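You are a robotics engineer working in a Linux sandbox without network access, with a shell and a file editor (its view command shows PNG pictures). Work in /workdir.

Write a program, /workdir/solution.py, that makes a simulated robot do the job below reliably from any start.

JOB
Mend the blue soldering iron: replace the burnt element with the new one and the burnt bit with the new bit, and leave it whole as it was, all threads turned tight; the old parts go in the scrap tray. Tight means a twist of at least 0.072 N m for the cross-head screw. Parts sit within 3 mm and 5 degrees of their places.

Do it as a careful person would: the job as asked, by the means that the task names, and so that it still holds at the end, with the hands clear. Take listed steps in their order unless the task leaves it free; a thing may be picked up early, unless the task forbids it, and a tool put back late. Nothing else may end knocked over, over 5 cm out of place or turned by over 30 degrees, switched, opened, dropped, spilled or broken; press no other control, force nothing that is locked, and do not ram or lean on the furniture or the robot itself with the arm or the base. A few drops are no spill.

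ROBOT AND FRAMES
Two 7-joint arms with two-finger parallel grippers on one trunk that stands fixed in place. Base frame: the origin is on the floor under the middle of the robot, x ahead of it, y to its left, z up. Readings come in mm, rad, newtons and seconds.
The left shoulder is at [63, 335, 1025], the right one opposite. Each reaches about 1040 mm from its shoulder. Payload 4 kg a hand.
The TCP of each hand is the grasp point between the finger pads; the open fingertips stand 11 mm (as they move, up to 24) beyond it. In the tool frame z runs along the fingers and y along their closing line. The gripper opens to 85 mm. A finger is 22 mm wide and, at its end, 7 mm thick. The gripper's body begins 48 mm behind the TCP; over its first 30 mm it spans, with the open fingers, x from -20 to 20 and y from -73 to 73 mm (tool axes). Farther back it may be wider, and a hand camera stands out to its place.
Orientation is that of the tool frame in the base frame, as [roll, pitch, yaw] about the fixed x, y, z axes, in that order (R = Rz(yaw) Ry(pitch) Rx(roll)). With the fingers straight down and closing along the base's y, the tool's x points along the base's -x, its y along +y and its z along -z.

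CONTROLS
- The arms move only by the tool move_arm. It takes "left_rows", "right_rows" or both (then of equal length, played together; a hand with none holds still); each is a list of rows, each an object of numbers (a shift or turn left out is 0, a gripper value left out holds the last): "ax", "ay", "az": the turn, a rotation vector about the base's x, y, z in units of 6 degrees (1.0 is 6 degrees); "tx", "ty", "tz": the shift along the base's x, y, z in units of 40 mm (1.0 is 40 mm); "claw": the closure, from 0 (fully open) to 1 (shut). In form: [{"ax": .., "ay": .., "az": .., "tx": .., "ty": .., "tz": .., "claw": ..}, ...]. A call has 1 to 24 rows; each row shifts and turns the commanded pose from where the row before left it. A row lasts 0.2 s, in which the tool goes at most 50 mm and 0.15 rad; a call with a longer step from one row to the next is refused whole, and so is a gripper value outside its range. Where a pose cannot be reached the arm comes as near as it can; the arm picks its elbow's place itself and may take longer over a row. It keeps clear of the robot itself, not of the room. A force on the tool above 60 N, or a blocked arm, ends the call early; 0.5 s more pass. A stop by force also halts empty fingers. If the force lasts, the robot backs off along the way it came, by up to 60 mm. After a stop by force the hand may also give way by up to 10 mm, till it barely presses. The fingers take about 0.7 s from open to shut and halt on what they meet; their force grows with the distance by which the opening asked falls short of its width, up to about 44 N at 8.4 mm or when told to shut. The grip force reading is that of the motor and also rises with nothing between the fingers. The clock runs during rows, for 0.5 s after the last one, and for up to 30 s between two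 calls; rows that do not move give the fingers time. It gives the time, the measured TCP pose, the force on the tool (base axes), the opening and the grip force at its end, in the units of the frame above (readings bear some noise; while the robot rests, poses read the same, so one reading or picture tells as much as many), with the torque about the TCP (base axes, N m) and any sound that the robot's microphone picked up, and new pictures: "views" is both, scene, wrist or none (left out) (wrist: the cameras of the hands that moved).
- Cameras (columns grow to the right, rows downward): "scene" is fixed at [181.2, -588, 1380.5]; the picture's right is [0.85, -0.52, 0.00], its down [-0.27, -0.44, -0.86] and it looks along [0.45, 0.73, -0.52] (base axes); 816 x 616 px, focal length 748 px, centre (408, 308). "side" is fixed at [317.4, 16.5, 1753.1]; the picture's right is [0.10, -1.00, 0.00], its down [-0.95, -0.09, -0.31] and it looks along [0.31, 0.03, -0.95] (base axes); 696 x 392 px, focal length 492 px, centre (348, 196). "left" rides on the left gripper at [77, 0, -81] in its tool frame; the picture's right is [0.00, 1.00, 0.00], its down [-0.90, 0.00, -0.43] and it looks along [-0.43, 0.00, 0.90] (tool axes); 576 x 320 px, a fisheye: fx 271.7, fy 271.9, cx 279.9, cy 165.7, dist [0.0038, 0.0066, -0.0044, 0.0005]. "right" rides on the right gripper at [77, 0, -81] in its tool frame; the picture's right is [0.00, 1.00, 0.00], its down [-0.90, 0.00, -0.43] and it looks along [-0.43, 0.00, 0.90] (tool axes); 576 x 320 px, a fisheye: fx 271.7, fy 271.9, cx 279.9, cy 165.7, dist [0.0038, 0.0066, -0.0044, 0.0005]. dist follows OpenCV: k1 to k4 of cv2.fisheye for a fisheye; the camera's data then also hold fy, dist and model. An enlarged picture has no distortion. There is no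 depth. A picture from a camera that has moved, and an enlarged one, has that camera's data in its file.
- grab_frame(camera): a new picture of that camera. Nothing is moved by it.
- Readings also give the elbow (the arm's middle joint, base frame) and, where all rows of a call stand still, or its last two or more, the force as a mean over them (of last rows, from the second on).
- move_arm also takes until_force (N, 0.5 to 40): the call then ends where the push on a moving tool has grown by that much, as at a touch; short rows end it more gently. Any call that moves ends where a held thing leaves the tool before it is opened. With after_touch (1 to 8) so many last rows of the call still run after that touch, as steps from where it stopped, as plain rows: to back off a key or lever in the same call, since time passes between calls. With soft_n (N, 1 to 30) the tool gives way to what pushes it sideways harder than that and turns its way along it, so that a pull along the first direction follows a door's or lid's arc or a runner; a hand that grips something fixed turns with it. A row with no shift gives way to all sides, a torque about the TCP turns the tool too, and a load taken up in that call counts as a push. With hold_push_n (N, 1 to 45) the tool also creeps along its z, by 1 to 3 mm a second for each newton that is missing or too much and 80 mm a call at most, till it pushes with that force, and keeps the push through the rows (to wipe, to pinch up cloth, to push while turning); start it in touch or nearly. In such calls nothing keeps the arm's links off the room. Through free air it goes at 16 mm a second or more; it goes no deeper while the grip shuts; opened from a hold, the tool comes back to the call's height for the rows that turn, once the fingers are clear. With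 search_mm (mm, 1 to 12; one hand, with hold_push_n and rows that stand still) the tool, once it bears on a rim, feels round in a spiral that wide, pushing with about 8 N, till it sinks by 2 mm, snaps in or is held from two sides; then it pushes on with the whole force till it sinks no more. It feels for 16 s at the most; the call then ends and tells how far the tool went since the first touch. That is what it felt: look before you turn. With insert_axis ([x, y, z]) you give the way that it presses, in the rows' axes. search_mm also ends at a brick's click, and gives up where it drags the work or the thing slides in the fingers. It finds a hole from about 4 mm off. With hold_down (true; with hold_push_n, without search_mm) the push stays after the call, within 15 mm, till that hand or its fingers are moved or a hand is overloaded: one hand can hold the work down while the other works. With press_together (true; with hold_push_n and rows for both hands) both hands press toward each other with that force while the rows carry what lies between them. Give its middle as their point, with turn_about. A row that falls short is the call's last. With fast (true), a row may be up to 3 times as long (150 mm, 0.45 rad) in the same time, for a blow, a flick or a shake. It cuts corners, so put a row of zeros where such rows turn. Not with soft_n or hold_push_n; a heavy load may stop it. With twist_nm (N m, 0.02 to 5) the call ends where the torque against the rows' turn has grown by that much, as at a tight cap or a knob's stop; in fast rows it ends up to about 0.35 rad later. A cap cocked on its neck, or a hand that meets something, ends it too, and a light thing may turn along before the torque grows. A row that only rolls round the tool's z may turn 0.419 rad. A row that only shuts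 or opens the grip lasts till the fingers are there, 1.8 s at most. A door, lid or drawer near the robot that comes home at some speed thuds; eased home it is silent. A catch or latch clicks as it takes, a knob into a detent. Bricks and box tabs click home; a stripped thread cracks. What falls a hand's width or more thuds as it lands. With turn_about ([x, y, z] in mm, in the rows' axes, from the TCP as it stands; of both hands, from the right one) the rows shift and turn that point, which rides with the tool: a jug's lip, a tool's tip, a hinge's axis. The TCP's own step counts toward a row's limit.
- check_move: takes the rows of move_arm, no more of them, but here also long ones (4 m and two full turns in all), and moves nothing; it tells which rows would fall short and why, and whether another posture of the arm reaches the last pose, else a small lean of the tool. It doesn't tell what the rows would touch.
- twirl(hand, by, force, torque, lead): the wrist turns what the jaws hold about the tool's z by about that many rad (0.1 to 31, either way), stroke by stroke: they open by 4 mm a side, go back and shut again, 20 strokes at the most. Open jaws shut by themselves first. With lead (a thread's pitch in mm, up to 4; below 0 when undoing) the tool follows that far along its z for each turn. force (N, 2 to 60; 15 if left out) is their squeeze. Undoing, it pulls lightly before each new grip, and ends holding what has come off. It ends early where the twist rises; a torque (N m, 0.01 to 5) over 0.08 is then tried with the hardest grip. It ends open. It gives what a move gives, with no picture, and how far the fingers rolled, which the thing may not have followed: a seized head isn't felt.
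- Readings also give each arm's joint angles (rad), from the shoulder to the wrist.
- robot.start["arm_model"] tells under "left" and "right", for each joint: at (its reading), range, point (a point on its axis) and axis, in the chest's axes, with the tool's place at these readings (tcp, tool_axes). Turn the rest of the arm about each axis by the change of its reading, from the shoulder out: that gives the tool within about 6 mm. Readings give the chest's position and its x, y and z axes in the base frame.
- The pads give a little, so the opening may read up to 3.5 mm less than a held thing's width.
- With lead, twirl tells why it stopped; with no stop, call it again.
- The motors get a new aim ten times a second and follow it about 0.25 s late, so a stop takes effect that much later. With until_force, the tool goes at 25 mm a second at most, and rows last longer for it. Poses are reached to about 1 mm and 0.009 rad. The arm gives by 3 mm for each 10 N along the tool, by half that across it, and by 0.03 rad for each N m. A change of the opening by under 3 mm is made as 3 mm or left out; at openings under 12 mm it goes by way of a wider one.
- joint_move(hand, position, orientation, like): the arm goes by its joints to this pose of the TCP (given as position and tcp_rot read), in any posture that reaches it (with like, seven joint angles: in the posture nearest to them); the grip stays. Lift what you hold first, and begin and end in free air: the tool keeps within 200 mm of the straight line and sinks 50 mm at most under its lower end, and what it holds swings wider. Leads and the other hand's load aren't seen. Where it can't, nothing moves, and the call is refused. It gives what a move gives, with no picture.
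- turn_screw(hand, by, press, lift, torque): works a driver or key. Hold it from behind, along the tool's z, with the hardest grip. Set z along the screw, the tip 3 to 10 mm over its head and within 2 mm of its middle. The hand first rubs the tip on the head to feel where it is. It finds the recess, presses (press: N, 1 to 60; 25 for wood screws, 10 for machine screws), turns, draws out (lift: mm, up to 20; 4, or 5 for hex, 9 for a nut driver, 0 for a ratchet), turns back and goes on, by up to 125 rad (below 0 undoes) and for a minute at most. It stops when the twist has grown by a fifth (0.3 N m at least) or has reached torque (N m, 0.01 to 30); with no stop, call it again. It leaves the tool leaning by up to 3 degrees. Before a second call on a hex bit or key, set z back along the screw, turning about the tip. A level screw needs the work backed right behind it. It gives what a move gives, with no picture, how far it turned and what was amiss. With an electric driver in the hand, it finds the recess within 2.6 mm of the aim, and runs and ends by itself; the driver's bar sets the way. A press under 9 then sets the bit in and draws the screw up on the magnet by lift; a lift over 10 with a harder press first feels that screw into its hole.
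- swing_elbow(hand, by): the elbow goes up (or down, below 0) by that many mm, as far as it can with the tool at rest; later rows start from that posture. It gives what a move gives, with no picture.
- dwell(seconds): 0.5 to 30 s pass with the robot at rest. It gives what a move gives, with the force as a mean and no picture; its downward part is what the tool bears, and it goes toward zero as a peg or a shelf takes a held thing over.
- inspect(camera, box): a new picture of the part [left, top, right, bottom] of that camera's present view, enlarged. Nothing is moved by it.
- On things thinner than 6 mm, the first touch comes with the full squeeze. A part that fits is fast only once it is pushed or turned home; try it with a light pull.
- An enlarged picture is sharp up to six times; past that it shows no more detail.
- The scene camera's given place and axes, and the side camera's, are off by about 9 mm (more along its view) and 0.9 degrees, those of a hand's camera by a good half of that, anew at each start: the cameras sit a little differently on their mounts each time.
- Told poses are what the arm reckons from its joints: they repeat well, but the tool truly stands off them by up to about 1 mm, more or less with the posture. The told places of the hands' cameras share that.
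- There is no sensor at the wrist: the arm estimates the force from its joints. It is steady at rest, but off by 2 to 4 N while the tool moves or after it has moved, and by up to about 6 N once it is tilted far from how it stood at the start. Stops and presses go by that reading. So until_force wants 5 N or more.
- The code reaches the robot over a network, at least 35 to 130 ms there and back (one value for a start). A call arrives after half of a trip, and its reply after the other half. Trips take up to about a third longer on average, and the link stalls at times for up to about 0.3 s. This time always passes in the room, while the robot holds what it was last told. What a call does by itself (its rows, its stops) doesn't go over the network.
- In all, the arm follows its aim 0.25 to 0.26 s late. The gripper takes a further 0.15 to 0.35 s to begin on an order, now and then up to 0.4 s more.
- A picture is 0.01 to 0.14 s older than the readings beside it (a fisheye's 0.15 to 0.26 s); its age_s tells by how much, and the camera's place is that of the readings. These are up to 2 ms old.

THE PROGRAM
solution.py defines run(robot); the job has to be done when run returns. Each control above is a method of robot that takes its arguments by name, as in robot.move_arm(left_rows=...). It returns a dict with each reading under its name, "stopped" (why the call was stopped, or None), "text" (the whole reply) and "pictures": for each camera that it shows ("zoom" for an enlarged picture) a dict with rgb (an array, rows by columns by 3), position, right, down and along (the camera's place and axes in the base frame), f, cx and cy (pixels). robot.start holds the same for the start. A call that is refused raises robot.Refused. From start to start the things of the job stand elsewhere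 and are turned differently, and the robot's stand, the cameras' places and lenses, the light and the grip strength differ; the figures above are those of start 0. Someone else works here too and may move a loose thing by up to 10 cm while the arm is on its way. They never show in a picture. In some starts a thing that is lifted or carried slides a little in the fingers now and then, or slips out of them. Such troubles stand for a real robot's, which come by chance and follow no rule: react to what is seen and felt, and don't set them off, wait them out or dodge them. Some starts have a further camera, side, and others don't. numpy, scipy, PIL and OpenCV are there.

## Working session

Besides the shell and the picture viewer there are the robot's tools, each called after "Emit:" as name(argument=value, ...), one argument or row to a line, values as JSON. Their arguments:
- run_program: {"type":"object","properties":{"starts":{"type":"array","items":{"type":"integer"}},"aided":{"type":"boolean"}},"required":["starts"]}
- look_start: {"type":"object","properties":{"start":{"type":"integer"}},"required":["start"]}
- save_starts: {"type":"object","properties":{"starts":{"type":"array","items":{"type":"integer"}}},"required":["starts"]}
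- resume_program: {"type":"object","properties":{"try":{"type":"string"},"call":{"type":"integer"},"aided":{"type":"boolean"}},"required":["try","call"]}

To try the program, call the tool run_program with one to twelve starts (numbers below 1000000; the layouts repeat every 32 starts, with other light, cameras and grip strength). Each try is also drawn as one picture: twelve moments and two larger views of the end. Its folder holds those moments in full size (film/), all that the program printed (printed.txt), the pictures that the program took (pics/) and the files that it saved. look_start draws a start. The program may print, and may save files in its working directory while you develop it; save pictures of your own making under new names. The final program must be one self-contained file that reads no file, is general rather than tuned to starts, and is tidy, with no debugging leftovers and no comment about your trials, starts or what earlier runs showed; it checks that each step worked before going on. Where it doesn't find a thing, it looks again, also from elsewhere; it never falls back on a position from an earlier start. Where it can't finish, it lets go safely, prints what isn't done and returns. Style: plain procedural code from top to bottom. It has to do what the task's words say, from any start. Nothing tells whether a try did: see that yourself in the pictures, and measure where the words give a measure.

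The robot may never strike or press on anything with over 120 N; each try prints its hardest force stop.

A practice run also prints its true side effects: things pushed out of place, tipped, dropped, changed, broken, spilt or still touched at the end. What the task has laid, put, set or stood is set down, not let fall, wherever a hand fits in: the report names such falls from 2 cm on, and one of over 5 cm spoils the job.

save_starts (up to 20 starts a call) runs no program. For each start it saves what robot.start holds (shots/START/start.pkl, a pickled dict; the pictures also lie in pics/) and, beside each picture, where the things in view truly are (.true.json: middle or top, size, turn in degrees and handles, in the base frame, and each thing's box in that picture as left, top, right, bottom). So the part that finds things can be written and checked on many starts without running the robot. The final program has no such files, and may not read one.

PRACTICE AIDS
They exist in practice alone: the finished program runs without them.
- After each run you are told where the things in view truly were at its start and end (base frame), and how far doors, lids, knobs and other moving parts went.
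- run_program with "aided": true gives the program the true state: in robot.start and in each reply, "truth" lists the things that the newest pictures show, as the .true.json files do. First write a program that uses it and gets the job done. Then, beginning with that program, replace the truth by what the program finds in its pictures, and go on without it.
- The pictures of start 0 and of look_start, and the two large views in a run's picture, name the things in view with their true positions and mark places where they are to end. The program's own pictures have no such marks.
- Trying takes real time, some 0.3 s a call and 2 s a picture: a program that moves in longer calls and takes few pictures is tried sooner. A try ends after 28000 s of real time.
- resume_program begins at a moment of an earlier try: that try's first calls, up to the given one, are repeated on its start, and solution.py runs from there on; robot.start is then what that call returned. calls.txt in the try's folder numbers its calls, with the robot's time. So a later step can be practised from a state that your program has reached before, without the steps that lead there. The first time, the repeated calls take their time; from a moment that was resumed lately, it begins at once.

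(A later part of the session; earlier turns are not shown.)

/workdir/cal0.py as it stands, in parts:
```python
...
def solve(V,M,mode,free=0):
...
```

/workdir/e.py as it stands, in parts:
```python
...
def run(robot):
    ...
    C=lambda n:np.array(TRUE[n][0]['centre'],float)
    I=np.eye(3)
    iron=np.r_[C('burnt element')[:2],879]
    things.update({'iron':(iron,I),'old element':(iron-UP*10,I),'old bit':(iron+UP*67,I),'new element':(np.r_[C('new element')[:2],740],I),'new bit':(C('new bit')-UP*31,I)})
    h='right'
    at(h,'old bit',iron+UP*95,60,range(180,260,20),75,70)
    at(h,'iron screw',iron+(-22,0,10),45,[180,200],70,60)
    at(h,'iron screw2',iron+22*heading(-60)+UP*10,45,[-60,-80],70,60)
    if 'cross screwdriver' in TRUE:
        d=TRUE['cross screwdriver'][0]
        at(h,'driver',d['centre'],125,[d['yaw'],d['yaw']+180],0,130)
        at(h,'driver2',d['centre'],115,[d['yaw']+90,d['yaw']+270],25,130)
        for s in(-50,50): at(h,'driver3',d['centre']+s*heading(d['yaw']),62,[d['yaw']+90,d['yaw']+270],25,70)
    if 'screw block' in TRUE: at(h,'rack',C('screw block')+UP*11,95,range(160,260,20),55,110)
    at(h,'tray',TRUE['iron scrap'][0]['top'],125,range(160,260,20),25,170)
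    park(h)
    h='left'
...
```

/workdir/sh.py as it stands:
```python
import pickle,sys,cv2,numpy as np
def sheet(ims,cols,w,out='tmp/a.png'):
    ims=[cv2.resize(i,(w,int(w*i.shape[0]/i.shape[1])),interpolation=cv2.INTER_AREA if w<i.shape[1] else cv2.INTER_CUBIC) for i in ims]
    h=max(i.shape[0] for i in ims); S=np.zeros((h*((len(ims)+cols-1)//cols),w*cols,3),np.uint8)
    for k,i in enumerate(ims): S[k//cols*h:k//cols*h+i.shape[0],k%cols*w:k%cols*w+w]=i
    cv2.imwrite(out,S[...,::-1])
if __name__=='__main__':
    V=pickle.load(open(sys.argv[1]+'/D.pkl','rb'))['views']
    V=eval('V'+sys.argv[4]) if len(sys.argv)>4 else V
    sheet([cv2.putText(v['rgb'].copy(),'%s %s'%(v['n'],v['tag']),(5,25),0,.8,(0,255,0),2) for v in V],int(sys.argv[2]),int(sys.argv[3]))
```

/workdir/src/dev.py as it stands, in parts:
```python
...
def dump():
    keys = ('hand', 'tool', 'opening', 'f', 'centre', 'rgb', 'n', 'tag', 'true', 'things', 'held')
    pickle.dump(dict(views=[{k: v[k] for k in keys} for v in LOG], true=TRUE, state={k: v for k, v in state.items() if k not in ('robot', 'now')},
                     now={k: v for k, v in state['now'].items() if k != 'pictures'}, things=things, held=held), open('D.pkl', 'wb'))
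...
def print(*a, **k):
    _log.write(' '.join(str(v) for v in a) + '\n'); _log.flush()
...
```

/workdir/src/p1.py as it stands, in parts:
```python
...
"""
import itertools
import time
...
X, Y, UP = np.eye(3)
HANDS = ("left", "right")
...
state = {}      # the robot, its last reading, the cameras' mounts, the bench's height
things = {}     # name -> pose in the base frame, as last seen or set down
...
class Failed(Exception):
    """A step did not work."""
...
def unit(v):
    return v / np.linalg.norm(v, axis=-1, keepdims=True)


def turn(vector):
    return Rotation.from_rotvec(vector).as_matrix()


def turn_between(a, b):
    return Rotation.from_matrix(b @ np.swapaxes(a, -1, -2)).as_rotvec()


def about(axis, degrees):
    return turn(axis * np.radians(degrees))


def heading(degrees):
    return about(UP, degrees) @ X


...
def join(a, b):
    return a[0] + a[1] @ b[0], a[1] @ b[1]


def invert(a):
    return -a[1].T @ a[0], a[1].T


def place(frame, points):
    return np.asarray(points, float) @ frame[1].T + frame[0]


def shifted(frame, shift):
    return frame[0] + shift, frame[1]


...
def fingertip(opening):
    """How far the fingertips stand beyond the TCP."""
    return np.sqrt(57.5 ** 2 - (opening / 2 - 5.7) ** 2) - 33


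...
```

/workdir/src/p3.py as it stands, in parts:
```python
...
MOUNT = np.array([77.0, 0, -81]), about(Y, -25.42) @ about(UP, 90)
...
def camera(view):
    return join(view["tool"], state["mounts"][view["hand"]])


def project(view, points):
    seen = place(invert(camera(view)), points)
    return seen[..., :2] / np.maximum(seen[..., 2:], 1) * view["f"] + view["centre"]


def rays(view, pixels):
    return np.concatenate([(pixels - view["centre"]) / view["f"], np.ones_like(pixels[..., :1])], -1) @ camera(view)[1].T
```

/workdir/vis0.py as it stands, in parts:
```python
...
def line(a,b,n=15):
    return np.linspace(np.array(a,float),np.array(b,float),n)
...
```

View /workdir/tmp/a.png

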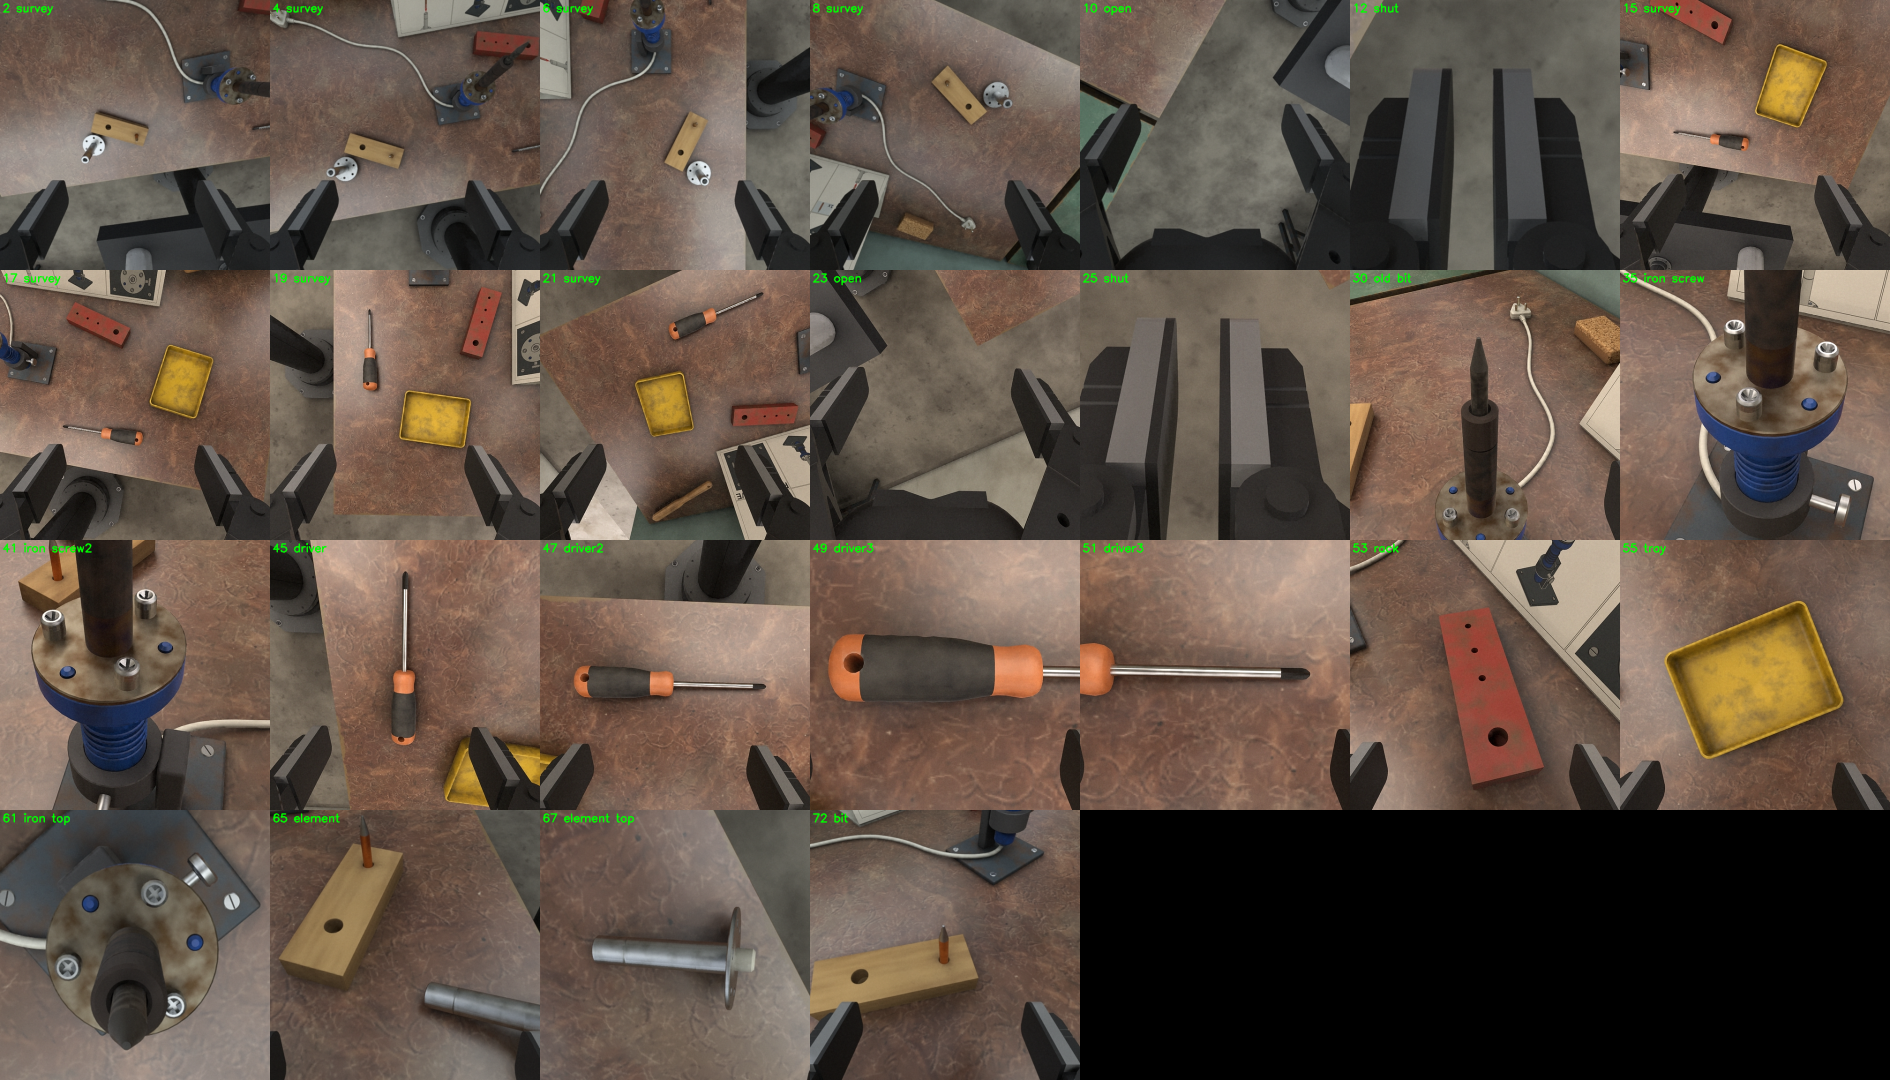

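```bash
cd /workdir && cat > src/p4.py <<'EOF'


# ---------------------------------------------------------------- fitting shapes to pictures

@functools.lru_cache(None)
def sample_shape(kind, spacing):
    """Points and tangents on a shape's edges; heights, radii and slopes on its round wall."""
    shape = SHAPES[kind]
    points, tangents, wall = [np.empty((0, 3))], [np.empty((0, 3))], [np.empty((0, 3))]
    for x, y, z, radius in shape.get("rims", ()):
        angles = np.linspace(0, 2 * np.pi, int(6 * radius / spacing + 12 / max(spacing, 2)), endpoint=False)
        out = np.c_[np.cos(angles), np.sin(angles), 0 * angles]
        points.append(out * radius + (x, y, z))
        tangents.append(np.cross(UP, out))
    for a, b in np.array(shape.get("edges", ()), float):
        points.append(np.linspace(a, b, 2 * int(np.linalg.norm(b - a) / spacing) + 3)[1::2])
        tangents.append(unit(b - a) + 0 * points[-1])
    profile = np.array(shape.get("profile", ()), float)
    for a, b in zip(profile, profile[1:]):
        if b[0] - a[0] > 2.5:
            steps = np.linspace(a, b, 2 * int((b[0] - a[0]) / spacing) + 3)[1::2]
            wall.append(np.c_[steps, np.full(len(steps), (b[1] - a[1]) / (b[0] - a[0]))])
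    return np.vstack(points), np.vstack(tangents), np.vstack(wall).T


def outline(view, kind, positions, axes, spacing):
    """For many poses of a shape: the points of its edges and silhouette, their pixels and the lines' normals there."""
    points, tangents, (z, radius, slope) = sample_shape(kind, spacing)
    eye = ((camera(view)[0] - positions)[:, None] @ axes)[:, 0]
    cosine = (radius - slope * (z - eye[:, 2:])) / np.hypot(eye[:, :1], eye[:, 1:2])
    points, tangents = [np.tile(points, (len(eye), 1, 1))], [np.tile(tangents, (len(eye), 1, 1))]
    for sign in (-1, 1):
        angle = np.arctan2(eye[:, 1:2], eye[:, :1]) + sign * np.arccos(np.clip(cosine, -1, 1))
        out = np.stack([np.cos(angle), np.sin(angle), 0 * angle], -1)
        points.append(out * radius[:, None] + z[:, None] * UP)
        tangents.append((out * slope[:, None] + UP) * (np.abs(cosine) < 0.9)[..., None])
    points = np.concatenate(points, 1) @ np.swapaxes(axes, 1, 2) + positions[:, None]
    pixels = project(view, points)
    along = project(view, points + np.concatenate(tangents, 1) @ np.swapaxes(axes, 1, 2)) - pixels
    return points, pixels, along[..., ::-1] * (1, -1) / (np.linalg.norm(along, axis=-1, keepdims=True) + 1e-6)


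def behind_fingers(view, points):
    start = place(invert(view["tool"]), points)
    way = state["mounts"][view["hand"]][0] - start
    tip, half = fingertip(view["opening"]), view["opening"] / 2
    hidden = np.zeros(points.shape[:-1], bool)
    for low, high in (((-11.6, half + 1, tip - 39), (11.6, half + 9, tip - 1)), ((-11.6, half + 8, tip - 39), (11.6, half + 17, tip - 7)),
                      ((-21, half + 1, -90), (21, 76, tip - 39)), ((-38, 0, -120), (38, 45, -55))):
        for mirror in ((1, 1, 1), (1, -1, 1)):
            cuts = (np.array([low, high])[:, None] * mirror - start.reshape(-1, 3)) / (way.reshape(-1, 3) + 1e-9)
            hidden |= (np.maximum(cuts.min(0).max(1), 0) < np.minimum(cuts.max(0).min(1), 1)).reshape(hidden.shape)
    return hidden


def behind_part(view, points, kind, frame):
    if "profile" not in SHAPES[kind]:
        return np.zeros(len(points), bool)
    z, radius = np.array(SHAPES[kind]["profile"], float).T
    start = place(invert(frame), points)
    way = place(invert(frame), camera(view)[0]) - start
    nearest = -(start * way)[:, :2].sum(1) / (way * way)[:, :2].sum(1)
    shares = np.c_[(z - start[:, 2:]) / way[:, 2:], nearest]
    limit = np.c_[np.tile(radius, (len(points), 1)), np.interp(start[:, 2] + nearest * way[:, 2], z, radius, 0, 0)]
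    out = np.linalg.norm(start[:, None, :2] + shares[..., None] * way[:, None, :2], axis=-1)
    return ((out < limit - 0.3) & (shares > 0.002) & (shares < 1)).any(1)


def sample(image, pixels):
    flat = np.resize(np.clip(pixels, -9, 9999).astype(np.float32), (pixels.size // 2000 + 1, 1000, 2))
    values = cv2.remap(image, flat, None, cv2.INTER_LINEAR).reshape(-1, image.shape[2])
    return values[:pixels.size // 2].reshape(pixels.shape[:-1] + (-1,))


def layers(view, blur):
    """The picture blurred by so many pixels, and the direction of its edges as a doubled angle; blank behind the fingers."""
    blur = 1.4 ** round(np.log(np.clip(blur, 1, 15)) / np.log(1.4))
    if blur not in view:
        smooth = cv2.GaussianBlur(np.sqrt(view["rgb"].astype(np.float32) + 10), (0, 0), blur)
        gy, gx = np.gradient(smooth * blur, axis=(0, 1))
        edges = np.dstack([(gx * gx - gy * gy).sum(2), 2 * (gx * gy).sum(2)]) / ((gx * gx + gy * gy).sum(2, keepdims=True) + 0.12)
        view[blur] = smooth ** 2 - 10, edges
    return view[blur]


def fit(views, parts, spread, slack=1.5):
    """Move parts as one body, by about spread (mm and degrees, in the first part's axes), onto the edges in the views.

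    Gives the first part's pose and the share of the visible outline that lies on edges.
    """
    origin = parts[0][1]
    spread = np.maximum(spread, 1e-3) * np.repeat([1, np.pi / 180], 3)
    others = [(name.split()[-1], frame) for name, frame in things.items() if all(frame is not f for _, f in parts)]
    move = np.zeros(6)
    for reach in np.geomspace(slack, 0.35, 6):
        frame = join(origin, (move[:3], turn(move[3:])))
        moved = [(kind, join(frame, join(invert(origin), f))) for kind, f in parts]
        rates, offsets, weights, scales = [], [], [], []
        for view in views:
            lines = [outline(view, kind, f[0][None], f[1][None], 1.5) for kind, f in moved]
            points, pixels, normals = (np.vstack([line[k][0] for line in lines]) for k in range(3))
            shown = normals.any(1) & (pixels > 5).all(1) & (pixels < np.array(view["rgb"].shape[1::-1]) - 6).all(1)
            if parts[0][0] != "pad":
                shown &= ~behind_fingers(view, points)
            for kind, f in moved + others:
                shown &= ~behind_part(view, points, kind, f)
            points, pixels, normals = points[shown], pixels[shown], normals[shown]
            if len(points) < 8:
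                continue
            eye, facing = camera(view)
            zoom = view["f"] / ((points - eye) @ facing[:, 2])
            push = np.c_[normals, -((pixels - view["centre"]) * normals).sum(1) / view["f"]] @ facing.T
            offset, weight = nearest_edges(view, pixels, normals, max(2, reach * zoom.mean()))
            rates.append(np.c_[push @ origin[1], np.cross(points - frame[0], push) @ origin[1]])
            offsets.append(offset / zoom)
            weights.append(weight)
            scales.append(np.maximum(0.2, 0.8 / zoom))
        if not rates:
            return origin, 0
        rates, offsets, weights, scales = np.vstack(rates), np.hstack(offsets), np.hstack(weights), np.hstack(scales)
        step = np.zeros(6)
        for scale in np.geomspace(reach, reach / 4, 5):
            trust = weights / (1 + ((offsets - rates @ step) / np.maximum(scale, scales)) ** 2) ** 2 / (4 * scales) ** 2
            step = np.linalg.solve(rates.T @ (rates * trust[:, None]) + np.diag(spread ** -2), rates.T @ (trust * offsets) - move / spread ** 2)
        move += step
    agree = weights @ (np.abs(offsets - rates @ step) < 1.5 * scales)
    return join(origin, (move[:3], turn(move[3:]))), agree / (len(weights) + 10)


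def nearest_edges(view, pixels, normals, reach):
    """How far the best edge lies from each pixel along its normal, and how clear it is."""
    image, edges = layers(view, 1)
    steps = np.arange(-reach - 1, reach + 1.01, 0.5)
    across = pixels[:, None] + normals[:, None] * steps[:, None]
    cut = sum(sample(image, across + k * normals[:, None, ::-1] * (1, -1)) for k in (-1.5, 0, 1.5)) / 3
    slope = np.linalg.norm(cut[:, 2:] - cut[:, :-2], axis=2) / np.sqrt(cut[:, 1:-1].mean(2) + 10)
    peak = (slope[:, 1:-1] >= slope[:, 2:]) & (slope[:, 1:-1] > slope[:, :-2])
    merit = np.sqrt(slope[:, 1:-1]) * peak * np.exp(-(steps[2:-2] / reach) ** 2)
    best, each = merit.argmax(1) + 1, np.arange(len(pixels))
    a, b, c = (slope[each, best + k] for k in (-1, 0, 1))
    offset = steps[best + 1] + np.clip(0.25 * (a - c) / np.minimum(a - 2 * b + c, -1e-6), -0.25, 0.25)
    doubled = unit(sample(edges, across[each, best + 1]) + 1e-9)
    straight = (doubled * np.c_[normals[:, 0] ** 2 - normals[:, 1] ** 2, 2 * normals.prod(1)]).sum(1) > 0.7
    return offset, np.clip(b / 0.8, 0, 1) * peak.any(1) * straight
EOF
sed -i 's/^import itertools$/import functools\nimport itertools/' src/p1.py
cat > src/p5.py <<'EOF'


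# ---------------------------------------------------------------- calibrating the hands' cameras

def bench_matches(views):
    """Spots of the bench's grain that two views share, as (view, pixels, view, pixels)."""
    sift, found, pairs = cv2.SIFT_create(3000, contrastThreshold=0.005), [], []
    grid = np.dstack(np.meshgrid(np.arange(380, 880.0), np.arange(-650, 650.0), [state["bench"]]))
    for view in views:
        pixels = project(view, grid).astype(np.float32)
        flat = cv2.remap(cv2.cvtColor(view["rgb"], cv2.COLOR_RGB2GRAY), pixels, None, cv2.INTER_LINEAR)
        inside = (pixels > 5).all(2) & (pixels < (570, 350)).all(2)
        keys, marks = sift.detectAndCompute(flat, inside.astype(np.uint8))
        spots = np.array([key.pt for key in keys]).reshape(-1, 2)
        if len(spots) > 15:
            found.append((view, spots, marks, project(view, np.c_[spots, 0 * spots[:, 0]] + grid[0, 0])))
    for a, b in itertools.combinations(found, 2):
        near = (np.linalg.norm(a[1][:, None] - b[1], axis=2) < 60).astype(np.uint8)
        same = [(m[0].queryIdx, m[0].trainIdx) for m in cv2.BFMatcher().knnMatch(a[2], b[2], 2, mask=near)
                if len(m) == 2 and m[0].distance < 0.7 * m[1].distance]
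        if len(same) > 15:
            i, j = np.array(same).T
            good = cv2.findHomography(a[1][i], b[1][j], cv2.RANSAC, 1.0)[1].ravel() > 0
            if good.sum() > 15:
                pairs.append((a[0], a[3][i[good]], b[0], b[3][j[good]]))
    return pairs


def on_level(view, pixels, height):
    eye, ways = camera(view)[0], rays(view, pixels)
    return eye + ways * (height - eye[2]) / ways[..., 2:]


def find_pads(view):
    """Where the middle of the finger pads is seen, in the camera's axes, and where it is, in the tool's."""
    middle = np.array([11, 0, fingertip(view["opening"]) - 20.5])
    frame = join(view["tool"], (middle, np.eye(3)))
    parts = [("pad", shifted(frame, frame[1][:, 1] * s * (view["opening"] / 2 + 4.1))) for s in (-1, 1)]
    found, quality = refine([view], parts, (1.5, 1, 3, 0, 0, 0))
    return place(invert(camera(view)), frame[0] + found[0] - parts[0][1][0]), middle, quality


def calibrate(hand, views, pad_views):
    """Find how the camera sits on the hand, from the bench's grain and the finger pads; gives the bench's height."""
    pairs, pads = bench_matches(views), []
    if len(pairs) < 3:
        raise Failed("the %s camera could not be calibrated" % hand)

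    def misfit(x):
        mount = state["mounts"][hand] = MOUNT[0] + x[:3], about(x[3:6], 1) @ MOUNT[1]
        grain = [(on_level(a, p, x[6]) - on_level(b, q, x[6])).ravel() * (200 / (200 + len(p))) for a, p, b, q in pairs]
        fingers = [np.tile(place(mount, seen) - middle, 100) for seen, middle, quality in pads if quality > 0.35]
        return np.concatenate(grain + fingers + [x[:3] / 3])

    x = np.r_[np.zeros(6), state["bench"]]
    for _ in range(3):
        x = least_squares(misfit, x, loss="soft_l1", f_scale=0.5).x
        misfit(x)
        pads[:] = [find_pads(view) for view in pad_views]
    return x[6]
EOF
cat > src/p2.py <<'EOF'


# ---------------------------------------------------------------- the things' shapes

def rectangle(length, breadth, z, corner=0):
    x, y = length / 2, breadth / 2
    return ([((corner - x, s * y, z), (x - corner, s * y, z)) for s in (-1, 1)]
            + [((s * x, corner - y, z), (s * x, y - corner, z)) for s in (-1, 1)])


# Round walls as (height, radius), circles as (x, y, z, radius), straight edges, and spots of a telling colour.
SHAPES = {
    "screw": {"profile": [(0, 2.5), (9, 2.5), (9, 4.5), (19, 4.5)], "rims": [(0, 0, 19, 4.2)]},
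    "bit": {"profile": [(0, 4), (46, 4), (62, 0.8)]},
    "element": {"profile": [(0, 6), (10, 6), (10, 30), (12, 30), (12, 9), (99, 9)],
                "rims": [(0, 0, 12, 30), (0, 0, 10, 30), (0, 0, 99, 9)] + [(*(22 * heading(a))[:2], 12, 2.75) for a in range(0, 360, 60)]},
    "driver": {"profile": [(0, 10), (15, 16), (60, 17), (100, 12), (100, 3), (204, 3)]},
    "iron": {"profile": [(-12, 30), (0, 30)], "rims": [(0, 0, 0, 30)]},
    "tray": {"edges": rectangle(160, 120, 25, 10)},
    "rack": {"edges": rectangle(160, 50, 22), "rims": [(x, 0, 22, 3) for x in (-60, -30, 0)] + [(52, 0, 22, 7.25)]},
    "spares": {"edges": rectangle(140, 50, 22), "rims": [(-30, 0, 22, 7.5), (45, 0, 22, 4.5)]},
    "pad": {"edges": [((0, y, -15), (0, y, 15)) for y in (-2.5, 2.5)] + [((0, -2, z), (0, 2, z)) for z in (-17, 17)] * 2},
}
THICKNESS = {"screw": 9, "bit": 8, "element": 18, "driver": 26}
# Room that a thing takes up: walls from a to b in its frame, their half width and their height above the line.
BULK = {
    "screw": [((0, 0, 3), (0, 0, 15), 4.5, 4)],
    "bit": [((0, 0, 4), (0, 0, 58), 4, 4)],
    "element": [((0, 0, 9), (0, 0, 90), 9, 9), ((-21, 0, 11), (21, 0, 11), 9, 1), ((0, -21, 11), (0, 21, 11), 9, 1)],
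    "driver": [((0, 0, 17), (0, 0, 87), 17, 17), ((0, 0, 100), (0, 0, 201), 3, 3)],
    "iron": [((0, 0, 0), (0, 0, 0), 30, 0), ((-10, 0, -60), (10, 0, -60), 48, 0)],
    "tray": [(a, b, 3, 25) for a, b in rectangle(154, 114, 0)],
    "rack": [((-60, 0, 0), (60, 0, 0), 28, 22)],
    "spares": [((-50, 0, 0), (50, 0, 0), 28, 22)],
}
EOF
cat >> src/p4.py <<'EOF'


def rate_poses(views, parts, positions, axes, slack):
    """How well edges run along the parts' outlines, to within slack, for many poses of the first part."""
    score = np.zeros(len(positions))
    for view in views:
        edges = layers(view, 0.6 * slack * view["f"] / np.linalg.norm(positions - camera(view)[0], axis=1).mean())[1]
        for kind, frame in parts:
            offset, turned = join(invert(parts[0][1]), frame)
            points, pixels, normals = outline(view, kind, positions + axes @ offset, axes @ turned, max(3, 2 * slack))
            doubled = np.stack([normals[..., 0] ** 2 - normals[..., 1] ** 2, 2 * normals.prod(-1)], -1)
            score += (sample(edges, pixels) * doubled).sum((1, 2))
    return score


def refine(views, parts, spread):
    """Like fit, but first tries many poses within the spread, so as not to catch on the wrong edges."""
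    origin, spread, dice = parts[0][1], np.array(spread, float), np.random.default_rng(0)
    moves, stride = np.zeros((1, 6)), 1.0
    for slack in np.geomspace(max(spread[:3].max() / 2, 0.6), 0.5, 3):
        moves = np.vstack([moves, moves[dice.integers(len(moves), size=500)] + dice.normal(size=(500, 6)) * stride])
        shifts, turns = np.split(moves * spread, 2, 1)
        score = rate_poses(views, parts, place(origin, shifts), origin[1] @ turn(np.radians(turns)), slack)
        moves = moves[np.argsort(0.01 * score.max() * (moves ** 2).sum(1) - score)[:15]]
        stride *= 0.4
    best = join(origin, ((moves[0] * spread)[:3], about((moves[0] * spread)[3:], 1)))
    return fit(views, [(kind, join(best, join(invert(origin), frame))) for kind, frame in parts], spread)
EOF
cat > off.py <<'EOF'
import pickle,os,sys
for p in ('p1','p2','p3','p4','p5','p6'):
    if os.path.exists(f'/workdir/src/{p}.py'): exec(compile(open(f'/workdir/src/{p}.py').read(),p,'exec'))
from sh import sheet
np.set_printoptions(precision=2,suppress=True,linewidth=200)
def load(run,cal=True):
    D=pickle.load(open(f'/workdir/runs/{run}/D.pkl','rb')); V=D['views']; state.clear(); state.update(D['state']); things.clear(); state['now']=D['now']
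    if cal and state['mounts']['left'][0][0]==77:
        f=f'/workdir/runs/{run}/cal.pkl'
        if not os.path.exists(f):
            z=[calibrate(h,[v for v in V if v['hand']==h and v['tag']=='survey'],[v for v in V if v['hand']==h and v['tag'] in('open','shut')]) for h in HANDS]
            pickle.dump((state['mounts'],z),open(f,'wb'))
        state['mounts'],z=pickle.load(open(f,'rb')); state['bench']=np.mean(z)
    return V,D
def draw(v,parts,im=None,spacing=1.5,occl=True):
    im=v['rgb'].copy() if im is None else im
    for kind,f in parts:
        P,U,N=[a[0] for a in outline(v,kind,f[0][None],f[1][None],spacing)]
        hid=~N.any(1)
        if occl:
            if kind!='pad': hid|=behind_fingers(v,P)
            for k,g in parts: hid|=behind_part(v,P,k,g)
        for u in U[~hid]:
            if abs(u).max()<5000: cv2.circle(im,tuple(np.round(u*16).astype(int)),10,(0,255,0),-1,cv2.LINE_AA,4)
    return im
EOF
cat > t2.py <<'EOF'
exec(open('off.py').read())
for st in (0,1,7,20):
    V,D=load(f'020_start{st}',False)
    for h in HANDS:
        t=time.time(); state['bench']=750.
        pv=[v for v in V if v['hand']==h and v['tag'] in('open','shut')]
        z=calibrate(h,[v for v in V if v['hand']==h and v['tag']=='survey'],pv)
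        m=state['mounts'][h]
        print(st,h,round(z,2),m[0]-MOUNT[0],np.degrees(turn_between(MOUNT[1],m[1])),[(place(m,s)-mid,round(q,2)) for s,mid,q in map(find_pads,pv)],round(time.time()-t,1))
EOF
python t2.py
```

```text
0 left 738.07 [ 2.65 -6.32 -5.99] [ 0.6   0.16 -0.3 ] [(array([-0.02,  0.03,  0.  ]), np.float32(0.84)), (array([ 0.06, -0.03,  0.08]), np.float32(0.92))] 2.2
0 right 742.57 [ 4.41 -3.41 -1.96] [-0.32 -0.14 -0.72] [(array([-0.12,  0.11,  0.02]), np.float32(0.82)), (array([ 0.16, -0.12,  0.06]), np.float32(0.88))] 2.1
1 left 738.57 [ 2.01 -5.04  4.89] [-0.1  -0.24 -0.05] [(array([ 0.06,  0.02, -0.09]), np.float32(0.86)), (array([-0.2 , -0.04,  0.27]), np.float32(0.83))] 1.9
1 right 740.16 [  0.48  -2.28 -11.51] [ 0.48  0.02 -0.22] [(array([ 0.26,  0.01, -0.4 ]), np.float32(0.84)), (array([-0.24, -0.04,  0.35]), np.float32(0.86))] 2.1
7 left 738.37 [1.65 2.24 3.39] [ 0.1  -0.22 -0.03] [(array([ 0.01,  0.01, -0.02]), np.float32(0.87)), (array([ 0.07, -0.03,  0.05]), np.float32(0.86))] 1.9
7 right 739.54 [-2.47  4.12  2.75] [ 0.8  -0.04 -0.15] [(array([ 0.45,  0.02, -0.51]), np.float32(0.86)), (array([-0.4 , -0.05,  0.49]), np.float32(0.81))] 1.9
20 left 739.98 [-5.35  1.66  3.15] [ 0.59  0.45 -0.54] [(array([ 0.13, -0.  , -0.19]), np.float32(0.85)), (array([-0.1 , -0.03,  0.17]), np.float32(0.9))] 1.9
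20 right 741.46 [-6.14  6.04  1.46] [ 0.26 -0.01  0.4 ] [(array([-0.3 , -0.06,  0.42]), np.float32(0.89)), (array([ 0.39,  0.03, -0.38]), np.float32(0.91))] 2.0
```

```bash
cd /workdir && cat > t2.py <<'EOF'
exec(open('off.py').read())
ims=[]
for st in (7,20):
    V,D=load(f'020_start{st}')
    vs=[v for v in V if v['tag'].startswith('driver')]
    t=D['true']['cross screwdriver'][0]; print(t)
    R=about(UP,t['yaw'])@about(Y,91.8)
    f=(np.array(t['centre'])-R[:,2]*102,R)
    f,q=refine(vs,[('driver',f)],(2,2,3,1,1,0)); print(f[0],f[1][:,2],q)
    for v in vs[2:]:
        eye=camera(v)[0]; side=unit(np.cross(f[1][:,2],eye-f[0]))
        z0=-5 if np.linalg.norm(eye-f[0])<np.linalg.norm(eye-place(f,(0,0,200))) else 95
        zz,rr=np.meshgrid(np.arange(z0,z0+115,1/16),np.arange(-20,20,1/16))
        P=f[0]+zz[...,None]*f[1][:,2]+rr[...,None]*side
        im=cv2.remap(v['rgb'],project(v,P).astype(np.float32),None,cv2.INTER_CUBIC)
        for z in range(z0,z0+115,5):
            for r in range(-20,20,5): cv2.circle(im,(int((z-z0)*16),int((r+20)*16)),2,(0,255,0),-1)
            cv2.putText(im,str(z),(int((z-z0)*16),20),0,.6,(255,255,255),1)
        ims.append(im)
sheet(ims[:3],1,1600)
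EOF
python t2.py
```

```text
{'name': 'cross screwdriver', 'centre': [490.0, -147.0, 755.0], 'size': [204.0, 34.0, 31.0], 'yaw': 92.0, 'tilt': 0, 'foot_top_z': [740.0, 771.0], 'handles': [[492.0, -204.0, 755.0]]}
[ 492.21 -248.08  756.18] [-0.02  1.   -0.05] 0.5381309
{'name': 'cross screwdriver', 'centre': [460.0, -138.0, 755.0], 'size': [204.0, 34.0, 31.0], 'yaw': 106.0, 'tilt': 0, 'foot_top_z': [740.0, 771.0], 'handles': [[475.0, -193.0, 755.0]]}
[ 487.29 -235.3   757.93] [-0.26  0.96 -0.05] 0.51563203
```

View /workdir/tmp/a.png

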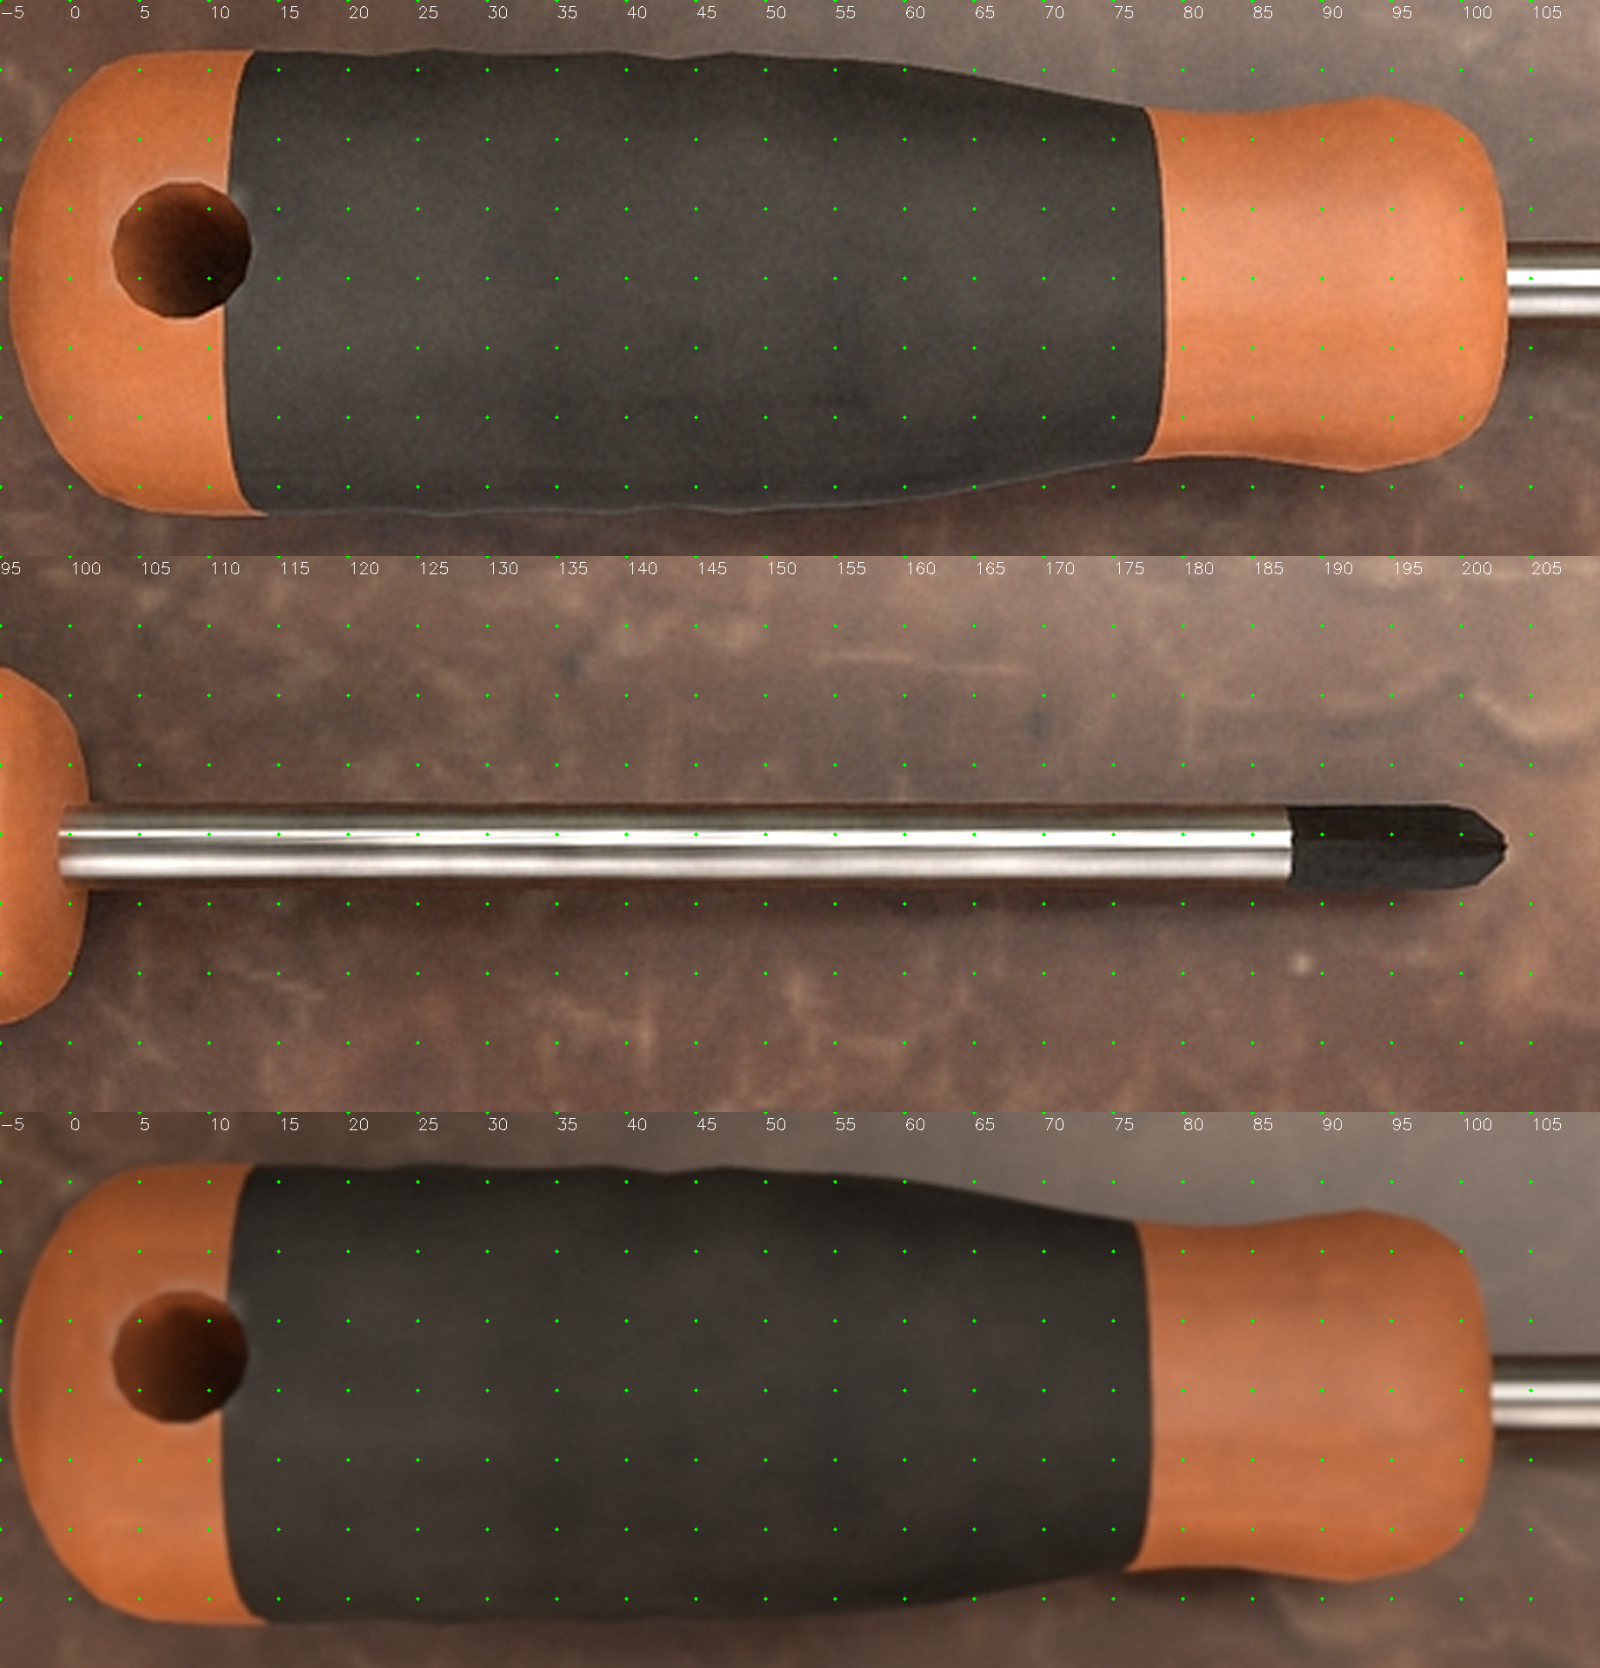

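```bash
cd /workdir && python - <<'EOF'
import re
s=open('src/p2.py').read()
s=s.replace('''"driver": {"profile": [(0, 10), (15, 16), (60, 17), (100, 12), (100, 3), (204, 3)]},''','''"driver": {"profile": [(1, 7), (4, 12.5), (7, 15.3), (11, 16.3), (50, 16.3), (62, 15.3), (79, 12.4), (85, 12), (94.5, 13.1),
                           (97.5, 12.7), (100.5, 11.5), (103.1, 8), (104, 3), (200.5, 3), (204, 0.5)],
               "rims": [(0, 0, 16, 16.3), (0, 0, 79, 12.4), (0, 0, 188.5, 3)]},''')
open('src/p2.py','w').write(s)
EOF
cat >> off.py <<'EOF'
def old(run):
    out=[]
    for e in pickle.load(open(f'/workdir/runs/{run}/D.pkl','rb'))['log']:
        p=e['pic']
        if 'along' not in p or e['hand'] not in HANDS: continue
        A=Rotation.from_matrix(np.array([p[k] for k in('right','down','along')]).T).as_matrix()
        out.append(dict(hand=e['hand'],tool=join((np.array(p['position']),A),invert(MOUNT)),opening=e['w'][e['hand']],f=p['f'],centre=np.array([p['cx'],p['cy']])-.5,rgb=p['rgb'],tag=e['tag'],truth=e['truth']))
    return out
EOF
ls runs/01[3-6]_start0; cat > t2.py <<'EOF'
exec(open('off.py').read())
load('020_start0'); ims=[]
for v in old('016_start0'):
    if v['hand']!='left': continue
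    tip=np.array([-4.8,.7,156.4]); R=about(Y,-1.7); f=join(v['tool'],(tip-R[:,2]*204,R))
    t=time.time()
    g,q=refine([v],[('driver',f)],(2,1,3,1,1.5,0)); G=join(invert(v['tool']),g)
    print(v['tag'],v['opening'],round(v['f']),place(G,(0,0,204)),place(G,(0,0,43)),round(q,2),round(time.time()-t,2),[(t['centre'],t['foot_top_z']) for t in v['truth'] if 'driver' in t['name']],place(g,(0,0,204)))
    ims.append(draw(v,[('driver',g)]))
sheet(ims[:12],4,480)
EOF
python t2.py
```

```text
runs/013_start0:
calls.txt
film
film.png
pics
printed.txt
solution.py

runs/014_start0:
calls.txt
film
film.png
pics
printed.txt
solution.py

runs/015_start0:
calls.txt
film
film.png
pics
printed.txt
solution.py

runs/016_start0:
calls.txt
film
film.png
pics
printed.txt
solution.pyTraceback (most recent call last):
  File "/workdir/t2.py", line 3, in <module>
    for v in old('016_start0'):
             ~~~^^^^^^^^^^^^^^
  File "<string>", line 28, in old
FileNotFoundError: [Errno 2] No such file or directory: '/workdir/runs/016_start0/D.pkl'
```

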